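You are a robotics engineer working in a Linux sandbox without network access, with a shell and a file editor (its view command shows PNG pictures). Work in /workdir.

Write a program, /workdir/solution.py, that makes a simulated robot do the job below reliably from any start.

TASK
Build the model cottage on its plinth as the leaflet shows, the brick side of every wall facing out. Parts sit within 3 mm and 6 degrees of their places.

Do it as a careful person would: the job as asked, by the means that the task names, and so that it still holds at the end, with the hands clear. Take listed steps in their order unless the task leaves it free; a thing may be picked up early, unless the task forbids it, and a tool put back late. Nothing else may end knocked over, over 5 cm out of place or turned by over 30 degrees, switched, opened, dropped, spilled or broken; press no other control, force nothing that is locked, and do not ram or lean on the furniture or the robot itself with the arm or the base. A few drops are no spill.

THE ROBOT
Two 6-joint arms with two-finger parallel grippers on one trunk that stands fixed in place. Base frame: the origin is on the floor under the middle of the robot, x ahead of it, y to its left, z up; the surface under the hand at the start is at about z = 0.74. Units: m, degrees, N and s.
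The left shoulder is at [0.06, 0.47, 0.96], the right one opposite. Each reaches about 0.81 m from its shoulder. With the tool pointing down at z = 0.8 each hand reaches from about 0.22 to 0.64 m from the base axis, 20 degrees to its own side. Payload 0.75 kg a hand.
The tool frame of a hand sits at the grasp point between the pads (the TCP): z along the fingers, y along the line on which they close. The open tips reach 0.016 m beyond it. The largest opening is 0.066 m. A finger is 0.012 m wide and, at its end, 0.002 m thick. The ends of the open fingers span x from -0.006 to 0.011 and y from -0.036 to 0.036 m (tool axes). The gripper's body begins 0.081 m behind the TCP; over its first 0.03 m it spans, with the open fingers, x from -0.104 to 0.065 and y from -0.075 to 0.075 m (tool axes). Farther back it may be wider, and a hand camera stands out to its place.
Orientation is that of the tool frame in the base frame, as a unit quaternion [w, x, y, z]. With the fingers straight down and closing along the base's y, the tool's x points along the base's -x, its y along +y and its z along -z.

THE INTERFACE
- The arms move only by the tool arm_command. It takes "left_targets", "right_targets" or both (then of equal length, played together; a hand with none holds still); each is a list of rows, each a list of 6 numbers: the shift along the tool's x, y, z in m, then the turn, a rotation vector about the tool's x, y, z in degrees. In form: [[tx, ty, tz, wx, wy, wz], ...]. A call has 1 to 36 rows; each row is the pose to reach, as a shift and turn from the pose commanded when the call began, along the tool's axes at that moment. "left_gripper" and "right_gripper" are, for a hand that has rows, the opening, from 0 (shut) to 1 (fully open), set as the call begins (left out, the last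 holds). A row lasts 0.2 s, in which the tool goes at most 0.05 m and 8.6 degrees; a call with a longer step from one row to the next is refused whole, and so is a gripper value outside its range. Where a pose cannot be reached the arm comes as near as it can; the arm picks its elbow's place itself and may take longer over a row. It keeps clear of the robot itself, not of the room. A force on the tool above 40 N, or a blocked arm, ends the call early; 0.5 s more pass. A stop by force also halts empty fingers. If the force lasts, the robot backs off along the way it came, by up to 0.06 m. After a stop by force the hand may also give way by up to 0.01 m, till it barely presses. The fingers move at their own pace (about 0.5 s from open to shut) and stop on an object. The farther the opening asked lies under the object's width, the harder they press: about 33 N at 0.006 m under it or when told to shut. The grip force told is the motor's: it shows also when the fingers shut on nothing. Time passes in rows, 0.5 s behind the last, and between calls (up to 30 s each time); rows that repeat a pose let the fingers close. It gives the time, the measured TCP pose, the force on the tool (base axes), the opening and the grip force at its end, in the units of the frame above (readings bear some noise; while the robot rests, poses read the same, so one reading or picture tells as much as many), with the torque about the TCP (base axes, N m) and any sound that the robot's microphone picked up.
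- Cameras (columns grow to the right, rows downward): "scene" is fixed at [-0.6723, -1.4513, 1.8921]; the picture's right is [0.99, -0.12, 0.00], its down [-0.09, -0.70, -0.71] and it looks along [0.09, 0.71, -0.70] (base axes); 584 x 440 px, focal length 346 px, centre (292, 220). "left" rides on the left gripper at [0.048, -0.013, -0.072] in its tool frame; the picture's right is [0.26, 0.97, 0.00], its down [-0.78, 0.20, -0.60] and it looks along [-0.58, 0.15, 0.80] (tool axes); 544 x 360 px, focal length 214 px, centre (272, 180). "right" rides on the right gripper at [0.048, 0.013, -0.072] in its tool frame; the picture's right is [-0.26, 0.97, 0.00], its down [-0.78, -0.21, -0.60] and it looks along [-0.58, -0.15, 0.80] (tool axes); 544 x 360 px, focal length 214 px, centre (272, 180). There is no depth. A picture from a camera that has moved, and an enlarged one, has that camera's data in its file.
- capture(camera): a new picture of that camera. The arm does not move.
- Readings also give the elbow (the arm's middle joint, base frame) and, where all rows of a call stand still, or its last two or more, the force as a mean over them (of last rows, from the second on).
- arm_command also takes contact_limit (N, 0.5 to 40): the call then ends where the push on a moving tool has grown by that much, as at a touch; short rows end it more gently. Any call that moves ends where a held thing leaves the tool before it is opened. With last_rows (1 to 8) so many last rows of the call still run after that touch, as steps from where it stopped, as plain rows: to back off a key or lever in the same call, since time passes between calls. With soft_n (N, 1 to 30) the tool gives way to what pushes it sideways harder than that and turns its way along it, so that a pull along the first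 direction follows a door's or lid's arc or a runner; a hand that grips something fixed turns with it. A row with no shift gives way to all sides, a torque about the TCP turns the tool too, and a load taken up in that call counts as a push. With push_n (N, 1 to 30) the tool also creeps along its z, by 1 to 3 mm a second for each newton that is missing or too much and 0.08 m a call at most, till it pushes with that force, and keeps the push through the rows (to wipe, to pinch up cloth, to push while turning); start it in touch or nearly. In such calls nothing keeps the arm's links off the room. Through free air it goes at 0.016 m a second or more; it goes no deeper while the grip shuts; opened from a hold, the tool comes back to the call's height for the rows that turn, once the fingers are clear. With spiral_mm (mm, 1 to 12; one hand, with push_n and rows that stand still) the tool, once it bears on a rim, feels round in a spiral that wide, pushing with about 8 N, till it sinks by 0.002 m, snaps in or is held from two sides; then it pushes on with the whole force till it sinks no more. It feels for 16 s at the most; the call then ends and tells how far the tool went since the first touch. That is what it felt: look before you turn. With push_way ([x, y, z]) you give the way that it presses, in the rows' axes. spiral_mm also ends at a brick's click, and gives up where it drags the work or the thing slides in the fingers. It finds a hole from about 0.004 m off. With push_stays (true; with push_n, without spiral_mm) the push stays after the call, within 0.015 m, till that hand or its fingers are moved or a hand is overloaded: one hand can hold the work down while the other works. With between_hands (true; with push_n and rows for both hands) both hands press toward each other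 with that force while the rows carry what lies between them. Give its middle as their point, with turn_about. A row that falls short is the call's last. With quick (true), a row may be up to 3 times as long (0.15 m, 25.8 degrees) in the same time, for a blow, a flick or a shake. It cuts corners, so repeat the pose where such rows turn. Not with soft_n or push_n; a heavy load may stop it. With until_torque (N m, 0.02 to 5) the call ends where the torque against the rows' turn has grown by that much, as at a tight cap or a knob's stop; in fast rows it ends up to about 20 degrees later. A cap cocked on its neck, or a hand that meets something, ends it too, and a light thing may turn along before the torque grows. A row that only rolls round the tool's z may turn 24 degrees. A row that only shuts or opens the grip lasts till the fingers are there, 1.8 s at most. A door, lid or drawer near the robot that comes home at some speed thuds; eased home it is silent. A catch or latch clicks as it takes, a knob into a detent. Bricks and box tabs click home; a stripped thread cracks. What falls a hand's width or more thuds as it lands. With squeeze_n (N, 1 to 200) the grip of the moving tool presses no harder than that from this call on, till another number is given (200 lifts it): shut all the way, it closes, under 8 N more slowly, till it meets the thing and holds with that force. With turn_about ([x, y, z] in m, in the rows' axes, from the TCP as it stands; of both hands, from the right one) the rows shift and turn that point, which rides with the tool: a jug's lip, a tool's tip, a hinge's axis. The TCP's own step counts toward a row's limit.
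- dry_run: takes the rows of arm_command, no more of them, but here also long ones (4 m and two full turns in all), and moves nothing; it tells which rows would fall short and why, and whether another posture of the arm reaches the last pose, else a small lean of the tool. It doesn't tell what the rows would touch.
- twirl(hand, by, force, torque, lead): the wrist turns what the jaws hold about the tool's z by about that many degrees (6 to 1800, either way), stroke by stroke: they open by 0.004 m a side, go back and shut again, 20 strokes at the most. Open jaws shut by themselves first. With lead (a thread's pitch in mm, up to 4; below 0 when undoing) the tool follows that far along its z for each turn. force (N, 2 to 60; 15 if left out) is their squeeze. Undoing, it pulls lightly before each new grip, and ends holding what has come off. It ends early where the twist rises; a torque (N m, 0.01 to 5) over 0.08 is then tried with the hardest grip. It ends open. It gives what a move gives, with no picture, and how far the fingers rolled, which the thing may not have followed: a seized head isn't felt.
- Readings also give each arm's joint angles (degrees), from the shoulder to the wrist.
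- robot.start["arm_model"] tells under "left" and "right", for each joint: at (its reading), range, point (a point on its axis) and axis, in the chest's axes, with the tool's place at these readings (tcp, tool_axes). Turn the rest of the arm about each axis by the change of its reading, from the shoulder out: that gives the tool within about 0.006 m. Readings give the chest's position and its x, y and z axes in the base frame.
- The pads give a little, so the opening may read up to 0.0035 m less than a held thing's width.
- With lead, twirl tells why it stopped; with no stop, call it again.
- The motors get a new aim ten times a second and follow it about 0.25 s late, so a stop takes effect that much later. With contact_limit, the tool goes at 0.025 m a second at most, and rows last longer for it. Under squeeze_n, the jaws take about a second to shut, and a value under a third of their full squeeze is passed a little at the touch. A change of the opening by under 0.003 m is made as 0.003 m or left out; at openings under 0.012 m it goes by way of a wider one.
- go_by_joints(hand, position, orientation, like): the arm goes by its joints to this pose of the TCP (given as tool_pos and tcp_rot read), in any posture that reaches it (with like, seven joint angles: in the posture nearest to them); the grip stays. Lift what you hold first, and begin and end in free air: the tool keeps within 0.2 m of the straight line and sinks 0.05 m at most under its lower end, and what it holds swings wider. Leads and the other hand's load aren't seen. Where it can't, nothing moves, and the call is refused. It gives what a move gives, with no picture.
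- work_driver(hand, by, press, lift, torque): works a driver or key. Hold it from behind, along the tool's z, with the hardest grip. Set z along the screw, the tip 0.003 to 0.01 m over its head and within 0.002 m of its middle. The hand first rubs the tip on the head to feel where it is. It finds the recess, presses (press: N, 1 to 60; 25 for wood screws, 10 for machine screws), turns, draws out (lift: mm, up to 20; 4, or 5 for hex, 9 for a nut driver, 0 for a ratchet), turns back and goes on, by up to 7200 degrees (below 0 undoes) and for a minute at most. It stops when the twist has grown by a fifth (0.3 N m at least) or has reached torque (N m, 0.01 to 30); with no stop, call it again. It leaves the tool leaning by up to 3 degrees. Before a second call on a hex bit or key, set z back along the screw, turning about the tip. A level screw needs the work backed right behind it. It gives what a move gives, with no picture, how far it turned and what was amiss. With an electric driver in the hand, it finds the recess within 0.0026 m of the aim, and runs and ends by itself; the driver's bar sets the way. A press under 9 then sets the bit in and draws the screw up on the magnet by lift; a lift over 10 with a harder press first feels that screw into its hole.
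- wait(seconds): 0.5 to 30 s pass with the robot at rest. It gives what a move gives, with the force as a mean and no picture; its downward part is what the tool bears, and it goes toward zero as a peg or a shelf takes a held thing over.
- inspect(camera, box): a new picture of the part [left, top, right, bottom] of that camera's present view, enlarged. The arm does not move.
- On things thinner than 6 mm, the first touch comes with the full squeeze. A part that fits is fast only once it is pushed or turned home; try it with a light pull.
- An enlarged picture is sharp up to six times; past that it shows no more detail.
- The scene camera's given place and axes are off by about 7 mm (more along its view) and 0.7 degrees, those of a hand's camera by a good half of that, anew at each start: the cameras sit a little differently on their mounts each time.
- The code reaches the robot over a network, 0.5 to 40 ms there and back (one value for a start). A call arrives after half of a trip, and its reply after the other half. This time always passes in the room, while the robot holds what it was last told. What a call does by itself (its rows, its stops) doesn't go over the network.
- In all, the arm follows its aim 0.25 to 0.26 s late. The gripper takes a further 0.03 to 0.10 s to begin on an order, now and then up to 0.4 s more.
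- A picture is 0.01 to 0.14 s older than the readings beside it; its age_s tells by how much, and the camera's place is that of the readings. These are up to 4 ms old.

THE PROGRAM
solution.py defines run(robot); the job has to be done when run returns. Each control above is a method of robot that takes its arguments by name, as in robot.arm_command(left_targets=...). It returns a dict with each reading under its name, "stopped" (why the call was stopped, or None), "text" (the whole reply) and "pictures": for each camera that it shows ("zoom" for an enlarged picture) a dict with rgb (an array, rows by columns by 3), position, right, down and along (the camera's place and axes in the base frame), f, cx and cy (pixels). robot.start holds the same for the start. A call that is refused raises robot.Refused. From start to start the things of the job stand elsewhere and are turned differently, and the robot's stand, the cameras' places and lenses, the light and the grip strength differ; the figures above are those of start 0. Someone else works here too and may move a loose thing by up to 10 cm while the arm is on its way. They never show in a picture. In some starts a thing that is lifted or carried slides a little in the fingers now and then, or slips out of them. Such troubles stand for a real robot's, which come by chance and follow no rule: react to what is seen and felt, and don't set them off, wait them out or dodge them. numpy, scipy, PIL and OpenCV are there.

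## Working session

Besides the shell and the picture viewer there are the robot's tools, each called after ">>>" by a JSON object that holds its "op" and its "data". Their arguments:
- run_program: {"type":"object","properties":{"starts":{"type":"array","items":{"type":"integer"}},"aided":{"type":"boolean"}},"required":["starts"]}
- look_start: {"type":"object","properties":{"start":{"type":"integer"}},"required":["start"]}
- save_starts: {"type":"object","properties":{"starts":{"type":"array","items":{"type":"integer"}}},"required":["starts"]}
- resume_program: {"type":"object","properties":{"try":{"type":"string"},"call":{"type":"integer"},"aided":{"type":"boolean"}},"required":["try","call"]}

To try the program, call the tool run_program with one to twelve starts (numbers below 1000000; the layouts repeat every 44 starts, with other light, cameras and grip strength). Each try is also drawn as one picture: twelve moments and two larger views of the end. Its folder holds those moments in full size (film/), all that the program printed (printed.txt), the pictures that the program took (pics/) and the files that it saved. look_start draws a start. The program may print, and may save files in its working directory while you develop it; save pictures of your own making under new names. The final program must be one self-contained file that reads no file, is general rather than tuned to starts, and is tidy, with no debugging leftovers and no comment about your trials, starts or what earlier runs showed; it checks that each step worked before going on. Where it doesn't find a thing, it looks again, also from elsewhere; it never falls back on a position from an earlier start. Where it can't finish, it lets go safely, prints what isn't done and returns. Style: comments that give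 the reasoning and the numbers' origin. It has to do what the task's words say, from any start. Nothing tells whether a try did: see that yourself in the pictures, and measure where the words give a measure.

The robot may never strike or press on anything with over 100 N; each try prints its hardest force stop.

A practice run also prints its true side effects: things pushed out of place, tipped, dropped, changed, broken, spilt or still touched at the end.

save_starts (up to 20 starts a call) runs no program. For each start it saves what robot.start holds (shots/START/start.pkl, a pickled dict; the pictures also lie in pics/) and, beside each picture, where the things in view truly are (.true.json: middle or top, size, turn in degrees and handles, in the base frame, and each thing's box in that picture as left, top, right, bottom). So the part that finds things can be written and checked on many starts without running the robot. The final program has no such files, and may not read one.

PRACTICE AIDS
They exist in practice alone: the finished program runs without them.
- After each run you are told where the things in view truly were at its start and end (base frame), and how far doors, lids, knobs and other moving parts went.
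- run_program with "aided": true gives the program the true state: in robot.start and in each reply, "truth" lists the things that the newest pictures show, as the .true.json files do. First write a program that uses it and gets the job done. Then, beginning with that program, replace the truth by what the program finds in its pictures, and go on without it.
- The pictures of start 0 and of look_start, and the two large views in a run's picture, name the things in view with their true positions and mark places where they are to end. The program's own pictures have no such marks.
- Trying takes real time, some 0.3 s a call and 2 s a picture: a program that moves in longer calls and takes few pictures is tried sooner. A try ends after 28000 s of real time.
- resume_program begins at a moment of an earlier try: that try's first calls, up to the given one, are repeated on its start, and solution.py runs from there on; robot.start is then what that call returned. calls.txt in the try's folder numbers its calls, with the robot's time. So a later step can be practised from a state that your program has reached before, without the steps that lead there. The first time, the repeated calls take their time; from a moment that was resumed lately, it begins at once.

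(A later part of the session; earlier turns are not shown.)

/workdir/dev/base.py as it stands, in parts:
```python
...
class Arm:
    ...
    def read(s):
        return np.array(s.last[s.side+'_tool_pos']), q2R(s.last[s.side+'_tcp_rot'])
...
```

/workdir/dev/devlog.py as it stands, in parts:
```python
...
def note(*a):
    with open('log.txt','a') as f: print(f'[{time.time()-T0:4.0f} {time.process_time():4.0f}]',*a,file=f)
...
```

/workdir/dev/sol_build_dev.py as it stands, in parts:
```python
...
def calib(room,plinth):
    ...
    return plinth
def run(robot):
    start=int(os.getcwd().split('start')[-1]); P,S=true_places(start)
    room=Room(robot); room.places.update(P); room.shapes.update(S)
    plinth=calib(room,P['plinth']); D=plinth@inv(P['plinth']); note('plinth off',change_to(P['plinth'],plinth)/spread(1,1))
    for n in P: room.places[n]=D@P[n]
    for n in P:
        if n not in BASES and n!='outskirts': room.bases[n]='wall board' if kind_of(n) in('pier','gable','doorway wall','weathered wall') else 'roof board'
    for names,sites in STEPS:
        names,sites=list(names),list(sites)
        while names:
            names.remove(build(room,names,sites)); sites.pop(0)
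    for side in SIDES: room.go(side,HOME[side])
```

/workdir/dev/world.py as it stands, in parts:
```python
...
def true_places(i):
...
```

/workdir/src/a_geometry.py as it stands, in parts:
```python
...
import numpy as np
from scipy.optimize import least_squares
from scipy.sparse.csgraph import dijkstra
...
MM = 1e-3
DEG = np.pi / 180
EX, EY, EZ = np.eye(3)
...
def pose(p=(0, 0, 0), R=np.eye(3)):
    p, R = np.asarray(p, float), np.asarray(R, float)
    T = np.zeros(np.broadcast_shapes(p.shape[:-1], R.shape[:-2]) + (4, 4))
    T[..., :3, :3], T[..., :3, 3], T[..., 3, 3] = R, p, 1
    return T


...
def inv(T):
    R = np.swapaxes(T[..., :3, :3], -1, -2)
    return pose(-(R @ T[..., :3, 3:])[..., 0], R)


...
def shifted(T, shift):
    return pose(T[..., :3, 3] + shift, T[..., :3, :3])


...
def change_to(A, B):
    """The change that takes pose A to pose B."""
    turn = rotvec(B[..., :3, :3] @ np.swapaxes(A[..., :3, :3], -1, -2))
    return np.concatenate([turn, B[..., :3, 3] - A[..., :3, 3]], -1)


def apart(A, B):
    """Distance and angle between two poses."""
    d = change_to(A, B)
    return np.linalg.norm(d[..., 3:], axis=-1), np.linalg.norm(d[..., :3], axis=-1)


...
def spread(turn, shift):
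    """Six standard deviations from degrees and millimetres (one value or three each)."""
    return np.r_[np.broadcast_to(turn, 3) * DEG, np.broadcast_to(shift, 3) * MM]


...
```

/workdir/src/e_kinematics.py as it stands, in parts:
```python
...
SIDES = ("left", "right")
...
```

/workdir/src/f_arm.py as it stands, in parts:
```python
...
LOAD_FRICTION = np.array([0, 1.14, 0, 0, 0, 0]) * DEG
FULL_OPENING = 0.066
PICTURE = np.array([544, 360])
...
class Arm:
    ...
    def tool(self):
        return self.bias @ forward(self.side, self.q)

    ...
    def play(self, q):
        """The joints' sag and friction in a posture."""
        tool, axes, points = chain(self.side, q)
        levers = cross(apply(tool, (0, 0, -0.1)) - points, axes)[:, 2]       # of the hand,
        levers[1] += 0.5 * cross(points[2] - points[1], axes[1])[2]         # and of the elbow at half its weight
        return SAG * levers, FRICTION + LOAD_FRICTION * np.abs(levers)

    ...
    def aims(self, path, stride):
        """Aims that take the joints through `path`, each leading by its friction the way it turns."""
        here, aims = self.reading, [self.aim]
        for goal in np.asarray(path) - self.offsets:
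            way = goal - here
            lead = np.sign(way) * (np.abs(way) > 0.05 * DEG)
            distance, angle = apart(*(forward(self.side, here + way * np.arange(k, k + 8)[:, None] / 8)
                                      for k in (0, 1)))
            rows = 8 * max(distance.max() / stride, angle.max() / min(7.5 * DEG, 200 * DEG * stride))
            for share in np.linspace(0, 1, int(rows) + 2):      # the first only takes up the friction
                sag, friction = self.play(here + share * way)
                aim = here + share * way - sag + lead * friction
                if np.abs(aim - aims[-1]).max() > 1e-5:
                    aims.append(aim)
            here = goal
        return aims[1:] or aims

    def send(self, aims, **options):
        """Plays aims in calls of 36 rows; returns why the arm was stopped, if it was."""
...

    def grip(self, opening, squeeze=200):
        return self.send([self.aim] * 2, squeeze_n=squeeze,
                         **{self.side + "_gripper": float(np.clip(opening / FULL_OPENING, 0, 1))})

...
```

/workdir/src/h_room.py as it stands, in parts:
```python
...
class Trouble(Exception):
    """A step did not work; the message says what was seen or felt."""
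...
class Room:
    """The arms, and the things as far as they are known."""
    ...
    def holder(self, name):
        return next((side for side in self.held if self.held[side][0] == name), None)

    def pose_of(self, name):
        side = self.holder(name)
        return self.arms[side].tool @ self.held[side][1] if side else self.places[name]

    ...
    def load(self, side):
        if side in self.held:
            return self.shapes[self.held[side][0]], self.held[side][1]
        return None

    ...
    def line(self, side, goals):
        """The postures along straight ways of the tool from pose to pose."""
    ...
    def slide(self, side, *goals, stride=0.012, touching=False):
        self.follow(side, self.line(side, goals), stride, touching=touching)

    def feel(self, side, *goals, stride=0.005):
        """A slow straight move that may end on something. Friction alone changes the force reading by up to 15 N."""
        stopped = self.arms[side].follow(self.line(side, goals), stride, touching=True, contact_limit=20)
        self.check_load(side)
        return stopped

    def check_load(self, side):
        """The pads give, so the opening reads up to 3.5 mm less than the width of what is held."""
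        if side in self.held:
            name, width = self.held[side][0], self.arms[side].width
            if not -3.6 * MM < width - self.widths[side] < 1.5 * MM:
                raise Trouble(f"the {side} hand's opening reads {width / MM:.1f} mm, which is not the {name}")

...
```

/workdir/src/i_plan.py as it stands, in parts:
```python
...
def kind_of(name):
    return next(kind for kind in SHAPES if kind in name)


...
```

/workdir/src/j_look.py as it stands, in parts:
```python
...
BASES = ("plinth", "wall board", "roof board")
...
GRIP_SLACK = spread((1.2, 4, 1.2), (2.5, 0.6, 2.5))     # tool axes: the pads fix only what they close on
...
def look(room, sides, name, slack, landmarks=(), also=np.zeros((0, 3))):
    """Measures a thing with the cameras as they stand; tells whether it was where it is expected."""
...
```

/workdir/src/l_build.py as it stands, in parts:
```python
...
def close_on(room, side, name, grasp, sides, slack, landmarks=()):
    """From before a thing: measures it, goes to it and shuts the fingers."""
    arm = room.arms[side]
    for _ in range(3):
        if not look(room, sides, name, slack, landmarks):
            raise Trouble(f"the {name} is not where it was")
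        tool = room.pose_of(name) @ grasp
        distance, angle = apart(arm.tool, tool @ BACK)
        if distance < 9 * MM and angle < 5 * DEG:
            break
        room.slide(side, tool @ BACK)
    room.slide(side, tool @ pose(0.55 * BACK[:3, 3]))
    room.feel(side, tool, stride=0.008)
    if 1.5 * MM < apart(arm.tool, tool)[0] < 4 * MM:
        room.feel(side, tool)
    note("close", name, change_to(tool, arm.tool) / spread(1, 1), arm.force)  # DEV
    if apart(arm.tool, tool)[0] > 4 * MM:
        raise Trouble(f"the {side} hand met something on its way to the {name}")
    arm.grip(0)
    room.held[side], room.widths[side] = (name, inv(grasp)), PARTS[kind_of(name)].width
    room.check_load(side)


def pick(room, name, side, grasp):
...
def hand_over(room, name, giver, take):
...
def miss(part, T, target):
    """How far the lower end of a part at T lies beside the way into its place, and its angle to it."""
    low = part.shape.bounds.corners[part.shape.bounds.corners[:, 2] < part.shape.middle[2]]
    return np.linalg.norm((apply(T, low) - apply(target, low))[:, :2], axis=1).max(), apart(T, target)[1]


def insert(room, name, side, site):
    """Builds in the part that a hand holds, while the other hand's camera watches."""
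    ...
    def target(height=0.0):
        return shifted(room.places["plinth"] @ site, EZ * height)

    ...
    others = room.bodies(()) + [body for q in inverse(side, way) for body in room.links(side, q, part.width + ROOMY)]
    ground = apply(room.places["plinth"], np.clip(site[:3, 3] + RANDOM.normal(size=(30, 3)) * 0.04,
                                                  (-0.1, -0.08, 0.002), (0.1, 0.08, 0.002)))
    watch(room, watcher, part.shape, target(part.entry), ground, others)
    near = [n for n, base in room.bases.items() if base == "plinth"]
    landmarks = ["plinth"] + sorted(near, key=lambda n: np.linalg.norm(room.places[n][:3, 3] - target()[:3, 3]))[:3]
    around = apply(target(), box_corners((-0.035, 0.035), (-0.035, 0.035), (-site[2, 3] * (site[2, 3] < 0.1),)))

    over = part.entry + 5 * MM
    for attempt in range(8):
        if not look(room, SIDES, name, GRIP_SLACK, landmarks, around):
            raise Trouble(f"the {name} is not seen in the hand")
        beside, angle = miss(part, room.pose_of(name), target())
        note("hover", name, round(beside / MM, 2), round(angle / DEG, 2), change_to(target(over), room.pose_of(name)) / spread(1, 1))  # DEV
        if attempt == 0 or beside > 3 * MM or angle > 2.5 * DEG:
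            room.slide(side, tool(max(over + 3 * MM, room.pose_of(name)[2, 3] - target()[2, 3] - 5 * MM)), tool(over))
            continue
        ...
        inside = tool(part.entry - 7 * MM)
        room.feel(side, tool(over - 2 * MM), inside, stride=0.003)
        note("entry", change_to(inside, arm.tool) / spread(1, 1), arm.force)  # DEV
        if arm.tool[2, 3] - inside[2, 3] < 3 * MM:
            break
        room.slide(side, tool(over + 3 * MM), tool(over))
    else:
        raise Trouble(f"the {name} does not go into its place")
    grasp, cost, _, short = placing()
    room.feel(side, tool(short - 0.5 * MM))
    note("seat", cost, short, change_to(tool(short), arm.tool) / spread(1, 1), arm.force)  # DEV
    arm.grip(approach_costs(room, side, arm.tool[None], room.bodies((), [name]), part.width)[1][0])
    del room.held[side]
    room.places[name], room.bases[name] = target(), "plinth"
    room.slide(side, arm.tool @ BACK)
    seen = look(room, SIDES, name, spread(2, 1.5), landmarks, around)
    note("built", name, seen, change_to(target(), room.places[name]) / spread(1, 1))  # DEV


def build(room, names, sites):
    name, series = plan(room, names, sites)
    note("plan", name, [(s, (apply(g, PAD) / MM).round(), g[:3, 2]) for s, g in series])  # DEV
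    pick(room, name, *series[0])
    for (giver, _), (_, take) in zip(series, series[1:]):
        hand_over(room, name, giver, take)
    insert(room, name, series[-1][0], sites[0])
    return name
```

```bash
cd /workdir/runs; ls 023_start23/fits | head -30; grep "  fit" 023_start23/log.txt | cut -c1-170; python -c "
import cv2,numpy as np
cv2.imwrite('/tmp/a.png',np.vstack([cv2.imread('023_start23/fits/%03d.jpg'%k) for k in (3,4)]+[cv2.imread('023_start0/fits/%03d.jpg'%k) for k in (20,)]))"
```

```text
001.jpg
002.jpg
003.jpg
004.jpg
005.jpg
006.jpg
007.jpg
008.jpg
009.jpg
[  91   12]   fit1 door [('r', 0.76, 83)] {'lamp po': 0.7, 'roof bo': 0.56} moved [ 0.23  0.02 -0.32  1.06 -0.48 -0.56]
[ 110   13]   fit2 door [('l', 0.65, 80), ('r', 0.8, 61)] {'plinth': 0.7} moved [-0.58  0.13 -2.12 -0.18  0.42  4.56]
[ 114   14]   fit3 door [('l', 0.67, 80), ('r', 0.77, 61)] {'plinth': 0.71} moved [ 0.35 -0.17 -0.15  0.04  0.48 -0.29]
[ 120   14]   fit4 door [('l', 0.61, 64), ('r', 0.76, 49)] {'plinth': 0.71} moved [-0.78  0.21 -0.25 -0.08 -0.45 -0.22]
[ 127   15]   fit5 door [('l', 0.69, 80), ('r', 0.76, 61)] {'plinth': 0.7} moved [ 0.02  0.26 -0.15 -0.03  0.07  0.4 ]
[ 134   15]   fit6 door [('l', 0.65, 80), ('r', 0.78, 61)] {'plinth': 0.71} moved [-0.34 -0.51 -0.2   0.15 -0.27 -0.18]
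[ 137   16]   fit7 door [('l', 0.68, 80), ('r', 0.79, 61)] {'plinth': 0.72} moved [ 0.2  -0.09  0.18  0.12 -0.09  0.11]
[ 142   16]   fit8 door [('l', 0.68, 67), ('r', 0.76, 51)] {'plinth': 0.7} moved [-0.15  0.23 -0.14 -0.16  0.04 -0.16]
[ 151   17]   fit9 door [('l', 0.65, 81), ('r', 0.76, 62)] {'plinth': 0.71} moved [-0.77  0.26 -0.03 -0.16 -0.14  0.24][ WARN:0@0.025] global loadsave.cpp:275 findDecoder imread_('023_start0/fits/020.jpg'): can't open/read file: check file path/integrity
Traceback (most recent call last):
  File "<string>", line 3, in <module>
    cv2.imwrite('/tmp/a.png',np.vstack([cv2.imread('023_start23/fits/%03d.jpg'%k) for k in (3,4)]+[cv2.imread('023_start0/fits/%03d.jpg'%k) for k in (20,)]))
                             ~~~~~~~~~^^^^^^^^^^^^^^^^^^^^^^^^^^^^^^^^^^^^^^^^^^^^^^^^^^^^^^^^^^^^^^^^^^^^^^^^^^^^^^^^^^^^^^^^^^^^^^^^^^^^^^^^^^^^^^^^^^^^^^
ValueError: all the input arrays must have same number of dimensions, but the array at index 0 has 3 dimension(s) and the array at index 2 has 2 dimension(s)
```

View /tmp/a.png

```text
The path /tmp/a.png does not exist. Please provide a valid path.
```

```bash
cd /workdir/runs; ls 023_start0/fits | tail -3; python -c "
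import cv2,numpy as np
cv2.imwrite('/tmp/a.png',np.vstack([cv2.imread('023_start23/fits/%03d.jpg'%k) for k in (3,4)]+[cv2.imread('023_start0/fits/%03d.jpg'%k) for k in (14,)]))"
```

```text
017.jpg
018.jpg
019.jpg
```

View /tmp/a.png

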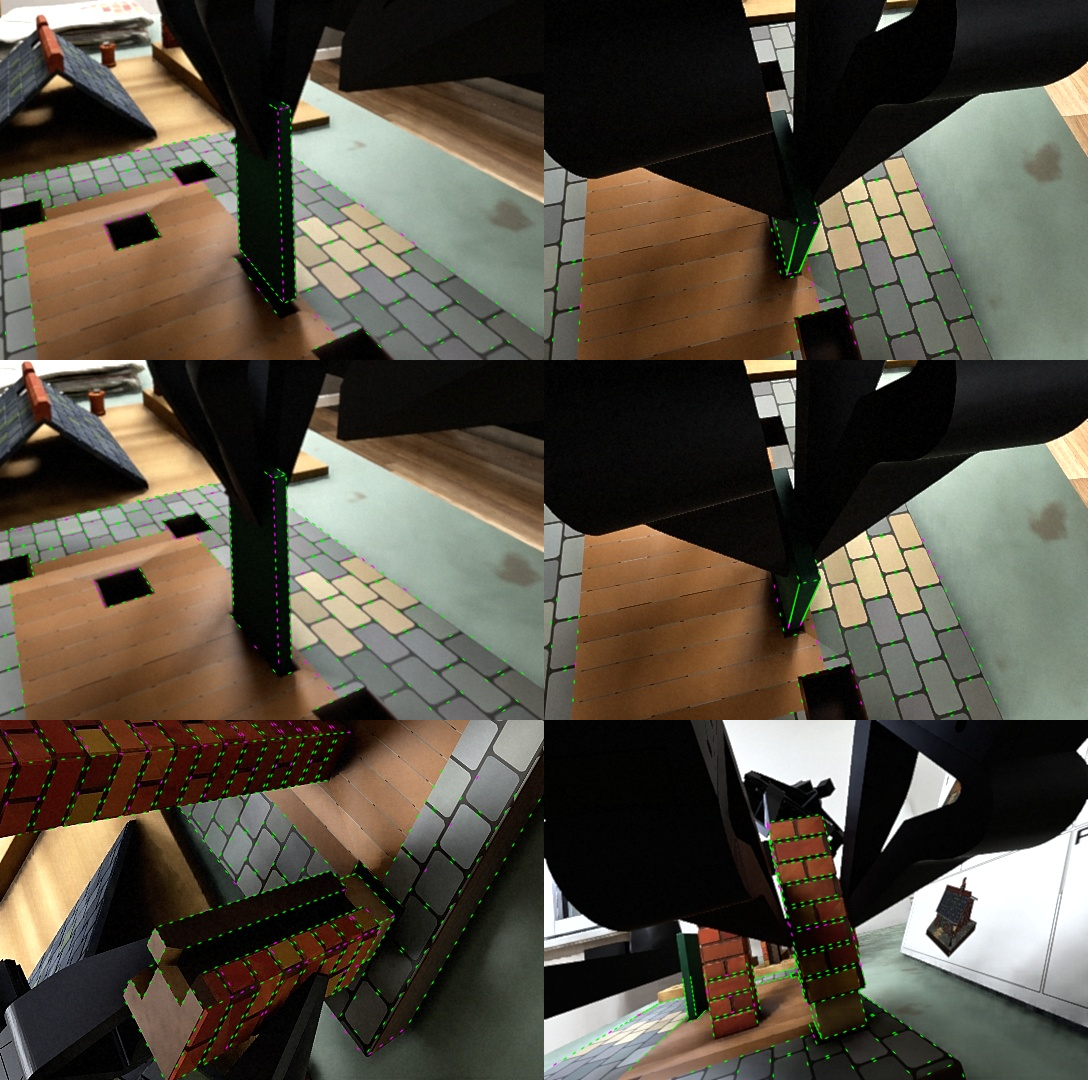

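```bash
cd /workdir/runs; for s in 0 13 30; do echo == $s; grep -E "hover|entry|seat|built" 023_start$s/log.txt | cut -c1-130 | head -$([ $s = 0 ] && echo 12 || echo 42); done
```

```text
== 0
[ 114   13] hover door 0.96 1.31 [-0.15 -0.16 -1.3   0.48 -0.36 17.09]
[ 117   13] hover door 1.33 0.94 [ 0.72 -0.24 -0.57  1.08  0.2   0.23]
[ 119   13] entry [ 0.34 -0.24  0.02  0.15  0.91  5.19] [0.6 0.6 7.4]
[ 122   14] hover door 1.37 0.56 [ 0.42 -0.35  0.11 -0.04 -1.44 -1.68]
[ 125   14] entry [ 0.26 -0.01  0.12 -0.3   0.76  1.1 ] [1.5 1.6 3.2]
[ 125   14] seat 0.012078114716658261 0.0 [ 0.03 -0.04  0.07 -0.29  0.14  1.16] [-0.5  1.3  2.7]
[ 129   14] built door True [ 0.47 -0.05 -0.23  0.09 -0.39  0.12]
[ 157   16] hover stack 3.22 1.19 [ 0.12  0.26 -1.15  2.43  1.71 13.46]
[ 161   17] hover stack 1.05 0.21 [-0.01 -0.17  0.12  0.2  -0.99  0.29]
[ 164   17] entry [ 0.11 -0.12  0.02  0.42 -0.32  1.29] [1.8 0.9 2. ]
[ 166   17] seat 0.052766264686630204 0.0 [ 0.12 -0.26 -0.01  0.   -0.35 -0.11] [1.5 0.4 2.3]
[ 171   18] built stack True [-0.11  0.09  1.   -0.2  -0.39 -0.31]
== 13
[ 122   17] hover door 1.4 0.56 [ 0.35 -0.36 -0.24  1.21 -0.46 11.63]
[ 125   17] hover door 0.97 0.34 [-0.14  0.23 -0.2  -0.87 -0.1  -1.14]
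[ 128   17] entry [-0.13 -0.18 -0.23 -0.62  0.15  0.73] [ 1.6 -1.6  2.9]
[ 130   17] seat 0.20572360636094583 0.0 [ 0.03 -0.19 -0.05  0.45 -0.09  0.1 ] [-5.1  4.   3.8]
[ 135   18] built door True [ 0.13 -0.01 -0.02  0.65  0.54 -0.07]
[ 175   20] hover stack 0.65 1.99 [-0.23  0.07 -1.98  0.2   0.05 12.77]
[ 179   21] hover stack 0.66 0.31 [ 0.05 -0.2  -0.23  0.55 -0.03 -0.95]
[ 183   21] entry [ 0.08  0.04 -0.16  0.02 -0.55  0.48] [1.8 1.8 0.6]
[ 185   21] seat 0.20325546777798614 0.0 [-0.05  0.08 -0.14  0.15 -0.35  0.31] [0.4 0.3 5.1]
[ 190   21] built stack True [-0.02  0.09 -0.03  0.37 -0.01 -0.2 ]
[ 268   28] hover pier 1 2.65 0.29 [-0.05  0.16  0.24  2.02  1.68 14.68]
[ 273   29] hover pier 1 0.47 0.31 [ 0.01  0.04  0.31 -0.36 -0.11  0.38]
[ 277   29] entry [ 0.35 -0.07 -0.32  0.81  1.59  4.46] [-10.2  -8.7   8.3]
[ 281   30] hover pier 1 1.23 0.97 [-0.56  0.1  -0.78  1.07  0.21 -2.84]
[ 284   30] entry [ 0.38 -0.21  0.06  0.44  1.36  4.46] [-9.2 -9.2  7.5]
[ 288   31] hover pier 1 1.34 0.72 [-0.34  0.29 -0.57 -0.69 -0.81 -1.96]
[ 291   31] entry [-0.   -0.09  0.12  0.44  1.4   3.93] [-8.2 -7.1  6.9]
[ 296   32] hover pier 1 0.78 0.29 [-0.23 -0.16 -0.04  0.55 -0.43 -0.95]
[ 299   32] entry [ 0.29 -0.45 -0.12  2.13  1.75  5.8 ] [-7.5 -5.5  6.7]
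[ 302   33] hover pier 1 1.04 0.34 [-0.19 -0.25 -0.12  0.31 -0.88  0.88]
[ 306   33] entry [ 0.14 -0.03  0.13  0.88  1.78  4.38] [-8.4 -5.7  6.1]
[ 310   34] hover pier 1 1.23 0.27 [-0.14  0.04  0.23 -0.52 -1.   -0.27]
[ 315   34] entry [ 0.06 -0.02  0.12 -0.21  0.97  1.59] [-4.6 -3.7  3.1]
[ 316   34] seat inf 0.0 [ 0.35 -0.15  0.07  0.18  0.78  2.  ] [-3.1 -2.   2.6]
[ 321   35] built pier 1 True [-0.03  0.01 -0.56  0.09  0.35  0.24]
[ 353   38] hover pier 2 2.01 0.28 [ 0.12  0.19  0.17 -1.25 -1.5  14.64]
[ 357   39] hover pier 2 2.42 1.81 [ 1.23  0.66  1.15 -1.09  1.36 -0.02]
[ 365   39] entry [-0.12 -0.13 -0.07 -0.28  0.46  3.88] [-4.   1.7  7. ]
[ 370   40] hover pier 2 1.26 0.43 [-0.16 -0.24 -0.32 -0.17  1.22 -2.31]
[ 373   40] entry [-0.08 -0.14 -0.33 -0.1   0.26  3.75] [-0.6  0.5  8.6]
[ 376   41] hover pier 2 1.33 0.44 [ 0.14  0.26 -0.33 -0.13  1.2  -2.33]
[ 383   41] entry [ 0.06 -0.07  0.02 -0.09  0.26  3.85] [-4.   3.   5.3]
[ 387   42] hover pier 2 2.03 0.69 [ 0.46  0.42 -0.28 -1.03  1.46 -0.91]
[ 395   42] entry [-0.2  -0.43 -0.12  0.68 -0.98  5.19] [-1.   0.2  8.6]
[ 399   43] hover pier 2 2.03 0.65 [ 0.54  0.34 -0.12  0.84  1.72 -1.21]
[ 405   43] entry [-0.4  -0.22  0.02 -0.   -0.56  4.04] [-1.3 -0.4  8.7]
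[ 409   43] hover pier 2 2.32 0.26 [ 0.06 -0.08 -0.24 -0.55  2.18  0.9 ]
[ 412   43] entry [-0.09 -0.12 -0.18  0.49  0.05  4.44] [-0.5 -1.2  7.3]
[ 416   44] hover pier 2 2.61 0.57 [ 0.01 -0.25 -0.51  2.28  0.81  1.79]
[ 419   45] entry [-0.14 -0.31  0.15  1.37  0.26  5.13] [-0.8  0.5  8.2]
== 30
[ 111   13] hover door 2.36 1.97 [-0.34  0.51 -1.87 -0.51 -1.87 12.68]
[ 114   14] hover door 1.1 0.59 [-0.44 -0.17 -0.36  0.53 -0.81 -0.38]
[ 118   14] entry [ 0.09 -0.23 -0.16  1.02  0.18  5.93] [ 0.1 -2.5 10.3]
[ 121   14] hover door 0.87 1.68 [-0.77  0.35 -1.45  0.48  0.35 -3.7 ]
[ 126   14] entry [ 0.26 -0.29 -0.01  0.74  0.45  6.9 ] [-3.6 -4.3  7.8]
[ 128   15] hover door 2.18 0.54 [ 0.09 -0.28 -0.46  1.17  1.66 -4.48]
[ 132   15] entry [ 0.32 -0.15  0.35 -0.28  0.88  4.85] [-2.9 -2.6  7.3]
[ 135   15] hover door 0.93 0.38 [-0.33 -0.06  0.18 -0.28 -0.8  -3.55]
[ 141   15] entry [ 0.3  -0.3  -0.05  1.25  1.1   5.17] [3.3 3.  9.3]
[ 144   16] hover door 1.06 1.22 [-1.13  0.28 -0.37 -0.58 -0.54 -6.87]
[ 147   16] entry [ 0.24  0.09 -0.04 -0.56  0.98  2.04] [1.  1.4 2.2]
[ 148   16] seat 0.06707575358407658 0.0 [ 0.46 -0.23  0.02  0.65  1.59  3.96] [1.5 2.6 5. ]
[ 153   16] built door True [-0.22  0.23 -0.69  0.28  0.06 -0.05]
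[ 186   18] hover stack 2.83 1.33 [-0.01  0.64 -1.17  2.73  0.49 13.77]
[ 190   18] hover stack 1.44 0.29 [-0.21 -0.11 -0.18 -0.14 -1.34 -1.74]
[ 193   18] entry [ 0.02 -0.22  0.17  0.48  0.27  2.11] [2.8 2.5 2.1]
[ 195   18] seat 0.2053893841969987 0.0 [-0.1  -0.15  0.27  0.66  0.26  0.63] [1.6 1.4 2.6]
[ 200   19] built stack True [ 0.38  0.15  1.51 -0.02  0.41 -0.14]
```

```bash
cd /workdir/src; python - <<'EOF'
s=open('f_arm.py').read()
s=s.replace('''        here, aims = self.reading, [self.aim]
        for goal in np.asarray(path) - self.offsets:
            way = goal - here
            lead = np.sign(way) * (np.abs(way) > 0.05 * DEG)
''','''        here, aims, lead = self.reading, [self.aim], np.zeros(6)
        for goal in np.asarray(path) - self.offsets:
            way = goal - here
            if (lead * way < -0.1 * DEG).any():     # the motors lag, and would cut the corner
                aims += aims[-1:] * 2
            lead = np.sign(way) * (np.abs(way) > 0.05 * DEG)
''')
s=s.replace('''    def grip(self''','''    def jiggle(self, goal, size=1.0):
        """Presses on toward a posture with the shoulder while the other joints swing through their
        friction, which otherwise keeps a chamfer from guiding the hand."""
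        goal = goal - self.offsets
        sag, friction = self.play(goal)
        leads = hadamard(8)[:, [1, 0, 2, 3, 5, 6]] * (friction + size * SWING)
        return self.send(list(np.repeat(np.r_[leads, [leads.mean(0)]], 2, 0) + goal - sag))

    def grip(self''')
s=s.replace('''FULL_OPENING =''','''SWING = np.array([0.08, 0, 0.12, 0.2, 0.2, 0.7]) * DEG     # each moves a held part by about 0.8 mm
FULL_OPENING =''')
open('f_arm.py','w').write(s)
s=open('a_geometry.py').read()
s=s.replace('from scipy.optimize','from scipy.linalg import hadamard\nfrom scipy.optimize')
open('a_geometry.py','w').write(s)

s=open('l_build.py').read()
a=s.index('    room.slide(side, tool @ pose(0.55'); b=s.index('    arm.grip(0)')
s=s[:a]+'''    for _ in range(2):      # a short correction scatters more than a new approach does
        room.slide(side, tool @ pose(0.55 * BACK[:3, 3]))
        room.feel(side, tool, stride=0.008)
        note("close", name, change_to(tool, arm.tool) / spread(1, 1), arm.force)  # DEV
        if apart(arm.tool, tool)[0] < 3 * MM:
            break
    else:
        raise Trouble(f"the {side} hand met something on its way to the {name}")
'''+s[b:]
a=s.index('    over = part.entry'); b=s.index('    grasp, cost, _, short')
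s=s[:a]+'''    def press(height):
        """Whether the part goes down to so high over its seat. The arm is soft: a millimetre
        that it falls short presses with one or two newtons."""
        room.feel(side, tool(height))
        for size in (1, 2, None):
            note("  press", size, round(height / MM), change_to(tool(height), arm.tool) / spread(1, 1), arm.force)  # DEV
            if arm.tool[2, 3] - tool(height)[2, 3] < 2.5 * MM:
                return True
            if size:
                arm.jiggle(room.line(side, [tool(height)])[-1], size)
                room.check_load(side)
        return False

    for attempt in range(8):
        if not look(room, SIDES, name, GRIP_SLACK, landmarks, around):
            raise Trouble(f"the {name} is not seen in the hand")
        beside, angle = miss(part, room.pose_of(name), target())
        note("hover", name, round(beside / MM, 2), round(angle / DEG, 2), change_to(target(part.entry), room.pose_of(name)) / spread(1, 1))  # DEV
        if room.pose_of(name)[2, 3] < target(part.entry + 8 * MM)[2, 3]:
            room.slide(side, shifted(arm.tool, EZ * 14 * MM), touching=True)
        elif beside > 6 * MM or angle > 3 * DEG:
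            room.slide(side, tool(part.entry + 12 * MM))
            continue
        room.slide(side, tool(part.entry + 4 * MM))
        if press(part.entry - 8 * MM):
            break
    else:
        raise Trouble(f"the {name} does not go into its place")
'''+s[b:]
s=s.replace('''    room.feel(side, tool(short - 0.5 * MM))
''','''    for height in np.arange(short - 0.5 * MM, part.entry - 9 * MM, 0.022)[::-1]:
        if not press(height):
            break
''')
s=s.replace('''    pick(room, name, *series[0])
    for (giver, _), (_, take) in zip(series, series[1:]):
        hand_over(room, name, giver, take)
''','''    pick(room, name, *series[0])
    for (giver, _), (_, take) in zip(series, series[1:]):
        hand_over(room, name, giver, take)
    checkpoint(room, name)  # DEV
''')
open('l_build.py','w').write(s)
EOF
cat >> ../dev/devlog.py <<'EOF'
class Counted:
    """counts the calls, for checkpoints"""
    def __init__(s,robot,n=0): s.__dict__.update(robot=robot,n=n)
    def __getattr__(s,k):
        v=getattr(s.robot,k)
        if k in('start','Refused'): return v
        def call(**kw):
            s.n+=1; r=v(**kw)
            if r.get('stopped') or 'heard' in r['text'] or 'ound' in r['text']: note('REPLY',s.n,[l for l in r['text'].split('\n') if not l.startswith(('left','right','chest','t:'))])
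            return r
        return call
def checkpoint(room,label):
    if not isinstance(room.robot,Counted): return
    os.makedirs('cp',exist_ok=True); note('checkpoint',room.robot.n,label)
    d={k:v for k,v in room.__dict__.items() if k not in('robot','arms','shapes')}
    pickle.dump((d,{s:{k:v for k,v in a.__dict__.items() if k!='robot'} for s,a in room.arms.items()},list(room.shapes)),open(f'cp/{room.robot.n}.pkl','wb'))
def restore(robot,path,G):
    d,arms,names=pickle.load(open(path,'rb')); room=G['Room'].__new__(G['Room']); room.__dict__.update(d); room.robot=robot; room.arms={}
    for s,a in arms.items():
        room.arms[s]=arm=G['Arm'].__new__(G['Arm']); arm.__dict__.update(a); arm.robot=robot
    room.shapes={n:G['SURROUNDINGS'] if n=='surroundings' else G['OUTSKIRTS'] if n=='outskirts' else G['SHAPES'][G['kind_of'](n)] for n in names if n!='unknown'}
    return room
EOF
cd ..; python - <<'EOF'
s=open('dev/sol_build_dev.py').read()
a=s.index('def run(')
s=s[:a]+'''def run(robot):
    start=int(os.getcwd().split('start')[-1]); P,S=true_places(start)
    if not robot.start.get('t'):
        room=Room(Counted(robot)); room.places.update(P); room.shapes.update(S)
        plinth=calib(room,P['plinth']); D=plinth@inv(P['plinth']); note('plinth off',change_to(P['plinth'],plinth)/spread(1,1))
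        for n in P: room.places[n]=D@P[n]
        for n in P:
            if n not in BASES and n!='outskirts': room.bases[n]='wall board' if kind_of(n) in('pier','gable','doorway wall','weathered wall') else 'roof board'
    else:
        path=open('/workdir/dev/resume.txt').read().strip(); room=restore(Counted(robot,int(path.split('/')[-1][:-4])),path,globals())
    for names,sites in STEPS:
        names=[n for n in names if room.bases.get(n)!='plinth']; sites=list(sites[len(sites)-len(names):])
        while names:
            held=[n for n in names if room.holder(n)]
            if held: insert(room,held[0],room.holder(held[0]),sites[0]); names.remove(held[0])
            else: checkpoint(room,'before '+names[0]); names.remove(build(room,names,sites))
            sites.pop(0)
    for side in SIDES: room.go(side,HOME[side])
'''
open('dev/sol_build_dev.py','w').write(s); open('solution.py','w').write(s)
EOF
python -c "import solution"; python -c "
import pickle; print(pickle.load(open('shots/0/start.pkl','rb')).keys())"
```

```text
dict_keys(['stopped', 'text', 't', 'left_tool_pos', 'left_tcp_rot', 'left_ft_force', 'left_wrist_torque', 'left_width', 'left_gripper_force', 'left_joint angles', 'left_elbow', 'right_tool_pos', 'right_tcp_rot', 'right_ft_force', 'right_wrist_torque', 'right_width', 'right_gripper_force', 'right_joint angles', 'right_elbow', 'chest position', 'chest axes', 'pictures', 'arm_model'])
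```

>>> {"op": "run_program", "data": {"starts": [0,13,30,23], "aided": true}}

```text
start 0: the program crashed; ended at 295 s after 132 calls; force stops 0; side effects: none; picture: runs/024_start0/film.png
truly, at the start (base frame, m): cottage plinth middle [0.441, -0.041, 0.753], turned -81.0 degrees; corner pier middle [0.471, 0.263, 0.791], turned -162.0 degrees; corner pier middle [0.374, 0.15, 0.794], turned -90.0 degrees; corner pier middle [0.446, 0.15, 0.794], turned -90.0 degrees; corner pier middle [0.573, 0.206, 0.783], turned 35.0 degrees; doorway wall middle [0.295, 0.283, 0.786], turned -90.0 degrees; weathered wall middle [0.36, 0.283, 0.786], turned -90.0 degrees; gable wall middle [0.435, 0.283, 0.81], turned -90.0 degrees; gable wall middle [0.51, 0.283, 0.81], turned -90.0 degrees; model door middle [0.316, -0.219, 0.79], turned -91.0 degrees; chimney stack middle [0.312, -0.388, 0.839], turned -91.0 degrees; model lamp post middle [0.314, -0.284, 0.799], turned -91.0 degrees; slate roof middle [0.459, -0.286, 0.784], turned -91.0 degrees; chimney pot middle [0.385, -0.405, 0.76], turned -91.0 degrees; wall parts board middle [0.41, 0.235, 0.755], turned -90.0 degrees; roof parts board middle [0.399, -0.305, 0.753], turned -91.0 degrees
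truly, at the end (base frame, m): cottage plinth middle [0.441, -0.041, 0.753], turned -81.0 degrees; corner pier middle [0.471, 0.263, 0.791], turned -162.0 degrees; corner pier middle [0.513, -0.095, 0.795], turned 99.0 degrees; corner pier middle [0.493, 0.034, 0.795], turned -171.0 degrees; corner pier middle [0.573, 0.206, 0.783], turned 35.0 degrees; doorway wall middle [0.295, 0.283, 0.786], turned -90.0 degrees; weathered wall middle [0.36, 0.283, 0.786], turned -90.0 degrees; gable wall middle [0.435, 0.283, 0.81], turned -90.0 degrees; gable wall middle [0.51, 0.283, 0.81], turned -90.0 degrees; model door middle [0.419, -0.022, 0.79], turned -79.0 degrees; chimney stack middle [0.463, -0.067, 0.84], turned 10.0 degrees; model lamp post middle [0.314, -0.284, 0.799], turned -91.0 degrees; slate roof middle [0.459, -0.286, 0.784], turned -91.0 degrees; cottage leaflet middle [0.708, -0.086, 0.873], turned -95.0 degrees; wall parts board middle [0.41, 0.235, 0.755], turned -90.0 degrees; roof parts board middle [0.399, -0.305, 0.753], turned -91.0 degrees
Traceback (most recent call last):
  File "solution.py", line 41, in run
    else: checkpoint(room,'before '+names[0]); names.remove(build(room,names,sites))
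                                                            ~~~~~^^^^^^^^^^^^^^^^^^
  File "/workdir/src/l_build.py", line 146, in build
    name, series = plan(room, names, sites)
                   ~~~~^^^^^^^^^^^^^^^^^^^^
  File "/workdir/src/i_plan.py", line 212, in plan
    raise Trouble("no arm can both take it and build it in")
h_room.Trouble: no arm can both take it and build it in

start 13: the program crashed; ended at 234 s after 114 calls; force stops 0; side effects: none; picture: runs/024_start13/film.png
truly, at the start (base frame, m): cottage plinth middle [0.405, 0.081, 0.753], turned -93.0 degrees; corner pier middle [0.302, 0.25, 0.794], turned -90.0 degrees; corner pier middle [0.374, 0.25, 0.794], turned -90.0 degrees; corner pier middle [0.446, 0.25, 0.794], turned -90.0 degrees; corner pier middle [0.574, 0.22, 0.783], turned 52.0 degrees; doorway wall middle [0.295, 0.383, 0.786], turned -90.0 degrees; weathered wall middle [0.36, 0.383, 0.786], turned -90.0 degrees; gable wall middle [0.435, 0.383, 0.81], turned -90.0 degrees; gable wall middle [0.51, 0.383, 0.81], turned -90.0 degrees; model door middle [0.34, -0.117, 0.79], turned -97.0 degrees; chimney stack middle [0.319, -0.285, 0.839], turned -97.0 degrees; model lamp post middle [0.332, -0.181, 0.799], turned -97.0 degrees; slate roof middle [0.476, -0.199, 0.784], turned -97.0 degrees; chimney pot middle [0.389, -0.309, 0.76], turned -97.0 degrees; roof parts board middle [0.414, -0.212, 0.753], turned -97.0 degrees; wall parts board middle [0.41, 0.335, 0.755], turned -90.0 degrees
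truly, at the end (base frame, m): cottage plinth middle [0.405, 0.08, 0.753], turned -93.0 degrees; corner pier middle [0.466, 0.013, 0.795], turned 88.0 degrees; corner pier middle [0.373, 0.25, 0.794], turned -91.0 degrees; corner pier middle [0.446, 0.25, 0.794], turned -90.0 degrees; corner pier middle [0.574, 0.22, 0.783], turned 52.0 degrees; doorway wall middle [0.295, 0.383, 0.786], turned -90.0 degrees; weathered wall middle [0.36, 0.383, 0.786], turned -90.0 degrees; gable wall middle [0.435, 0.383, 0.81], turned -90.0 degrees; gable wall middle [0.51, 0.383, 0.81], turned -90.0 degrees; model door middle [0.388, 0.103, 0.79], turned -93.0 degrees; chimney stack middle [0.422, 0.05, 0.84], turned 88.0 degrees; model lamp post middle [0.332, -0.181, 0.799], turned -97.0 degrees; slate roof middle [0.476, -0.199, 0.784], turned -97.0 degrees; wall parts board middle [0.41, 0.335, 0.755], turned -90.0 degrees; roof parts board middle [0.414, -0.212, 0.753], turned -97.0 degrees; cottage leaflet middle [0.706, 0.104, 0.873], turned -90.0 degrees
Traceback (most recent call last):
  File "solution.py", line 41, in run
    else: checkpoint(room,'before '+names[0]); names.remove(build(room,names,sites))
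                                                            ~~~~~^^^^^^^^^^^^^^^^^^
  File "/workdir/src/l_build.py", line 148, in build
    pick(room, name, *series[0])
    ~~~~^^^^^^^^^^^^^^^^^^^^^^^^
  File "/workdir/src/l_build.py", line 48, in pick
    if room.feel(side, shifted(arm.tool, EZ * lift_height(name))):
       ~~~~~~~~~^^^^^^^^^^^^^^^^^^^^^^^^^^^^^^^^^^^^^^^^^^^^^^^^^
  File "/workdir/src/h_room.py", line 161, in feel
    self.check_load(side)
    ~~~~~~~~~~~~~~~^^^^^^
  File "/workdir/src/h_room.py", line 169, in check_load
    raise Trouble(f"the {side} hand's opening reads {width / MM:.1f} mm, which is not the {name}")
h_room.Trouble: the left hand's opening reads 0.0 mm, which is not the pier 2

start 30: the program crashed; ended at 733 s after 361 calls; force stops 0; side effects: cot pot is still touched; picture: runs/024_start30/film.png
truly, at the start (base frame, m): cottage plinth middle [0.428, 0.009, 0.753], turned -82.0 degrees; corner pier middle [0.301, 0.205, 0.794], turned -90.0 degrees; corner pier middle [0.373, 0.205, 0.794], turned -90.0 degrees; corner pier middle [0.445, 0.205, 0.794], turned -90.0 degrees; corner pier middle [0.576, 0.199, 0.783], turned 176.0 degrees; doorway wall middle [0.294, 0.338, 0.786], turned -90.0 degrees; weathered wall middle [0.359, 0.338, 0.786], turned -90.0 degrees; gable wall middle [0.434, 0.338, 0.81], turned -90.0 degrees; gable wall middle [0.509, 0.337, 0.81], turned -90.0 degrees; model door middle [0.332, -0.167, 0.79], turned -93.0 degrees; chimney stack middle [0.324, -0.337, 0.839], turned -93.0 degrees; model lamp post middle [0.329, -0.232, 0.799], turned -93.0 degrees; slate roof middle [0.474, -0.239, 0.784], turned -93.0 degrees; chimney pot middle [0.396, -0.356, 0.76], turned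 -93.0 degrees; wall parts board middle [0.409, 0.29, 0.755], turned -90.0 degrees; roof parts board middle [0.413, -0.256, 0.753], turned -93.0 degrees
truly, at the end (base frame, m): cottage plinth middle [0.428, 0.009, 0.753], turned -82.0 degrees; corner pier middle [0.5, -0.047, 0.794], turned 98.0 degrees; corner pier middle [0.41, -0.059, 0.794], turned 8.0 degrees; corner pier middle [0.392, 0.07, 0.794], turned -82.0 degrees; corner pier middle [0.482, 0.082, 0.794], turned -172.0 degrees; doorway wall middle [0.4, 0.006, 0.802], turned -82.0 degrees; weathered wall middle [0.49, 0.018, 0.802], turned 98.0 degrees; gable wall middle [0.438, 0.076, 0.827], turned -172.0 degrees; gable wall middle [0.456, -0.053, 0.827], turned 8.0 degrees; chimney stack middle [0.451, -0.011, 0.841], turned 8.0 degrees; slate roof middle [0.446, 0.023, 0.866], turned -82.0 degrees; chimney pot middle [0.454, -0.01, 0.941], turned -172.0 degrees; cottage leaflet middle [0.705, 0.015, 0.873], turned -90.0 degrees; wall parts board middle [0.409, 0.29, 0.755], turned -90.0 degrees; roof parts board middle [0.413, -0.256, 0.753], turned -93.0 degrees
Traceback (most recent call last):
  File "solution.py", line 41, in run
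    else: checkpoint(room,'before '+names[0]); names.remove(build(room,names,sites))
                                                            ~~~~~^^^^^^^^^^^^^^^^^^
  File "/workdir/src/l_build.py", line 152, in build
    insert(room, name, series[-1][0], sites[0])
    ~~~~~~^^^^^^^^^^^^^^^^^^^^^^^^^^^^^^^^^^^^^
  File "/workdir/src/l_build.py", line 131, in insert
    raise Trouble(f"the {name} does not go into its place")
h_room.Trouble: the pot does not go into its place

start 23: the program crashed; ended at 503 s after 234 calls; force stops 0; side effects: cot gable1 is still touched; picture: runs/024_start23/film.png
truly, at the start (base frame, m): cottage plinth middle [0.463, -0.042, 0.753], turned -85.0 degrees; corner pier middle [0.54, 0.181, 0.791], turned 45.0 degrees; corner pier middle [0.416, 0.144, 0.794], turned -92.0 degrees; corner pier middle [0.488, 0.142, 0.794], turned -92.0 degrees; corner pier middle [0.658, 0.215, 0.783], turned 39.0 degrees; doorway wall middle [0.341, 0.279, 0.786], turned -92.0 degrees; weathered wall middle [0.406, 0.277, 0.786], turned -92.0 degrees; gable wall middle [0.481, 0.275, 0.81], turned -92.0 degrees; gable wall middle [0.556, 0.273, 0.81], turned -92.0 degrees; model door middle [0.364, -0.223, 0.79], turned -87.0 degrees; chimney stack middle [0.371, -0.393, 0.839], turned -87.0 degrees; model lamp post middle [0.367, -0.288, 0.799], turned -87.0 degrees; slate roof middle [0.512, -0.282, 0.784], turned -87.0 degrees; chimney pot middle [0.445, -0.405, 0.76], turned -87.0 degrees; roof parts board middle [0.453, -0.304, 0.753], turned -87.0 degrees; wall parts board middle [0.454, 0.228, 0.755], turned -92.0 degrees
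truly, at the end (base frame, m): cottage plinth middle [0.462, -0.043, 0.753], turned -85.0 degrees; corner pier middle [0.43, 0.02, 0.795], turned -86.0 degrees; corner pier middle [0.53, -0.102, 0.795], turned 95.0 degrees; corner pier middle [0.52, 0.027, 0.795], turned -175.0 degrees; corner pier middle [0.44, -0.109, 0.795], turned 5.0 degrees; doorway wall middle [0.341, 0.279, 0.786], turned -92.0 degrees; weathered wall middle [0.406, 0.277, 0.786], turned -92.0 degrees; gable wall middle [0.475, 0.023, 0.826], turned -176.0 degrees; gable wall middle [0.485, -0.106, 0.895], turned 4.0 degrees; model door middle [0.442, -0.022, 0.79], turned -86.0 degrees; chimney stack middle [0.483, -0.071, 0.84], turned 6.0 degrees; model lamp post middle [0.367, -0.288, 0.799], turned -87.0 degrees; slate roof middle [0.512, -0.282, 0.784], turned -87.0 degrees; roof parts board middle [0.453, -0.304, 0.753], turned -87.0 degrees; cottage leaflet middle [0.752, -0.06, 0.873], turned -96.0 degrees; wall parts board middle [0.454, 0.228, 0.755], turned -92.0 degrees
Traceback (most recent call last):
  File "solution.py", line 41, in run
    else: checkpoint(room,'before '+names[0]); names.remove(build(room,names,sites))
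                                                            ~~~~~^^^^^^^^^^^^^^^^^^
  File "/workdir/src/l_build.py", line 152, in build
    insert(room, name, series[-1][0], sites[0])
    ~~~~~~^^^^^^^^^^^^^^^^^^^^^^^^^^^^^^^^^^^^^
  File "/workdir/src/l_build.py", line 119, in insert
    raise Trouble(f"the {name} is not seen in the hand")
h_room.Trouble: the second gable is not seen in the hand
```

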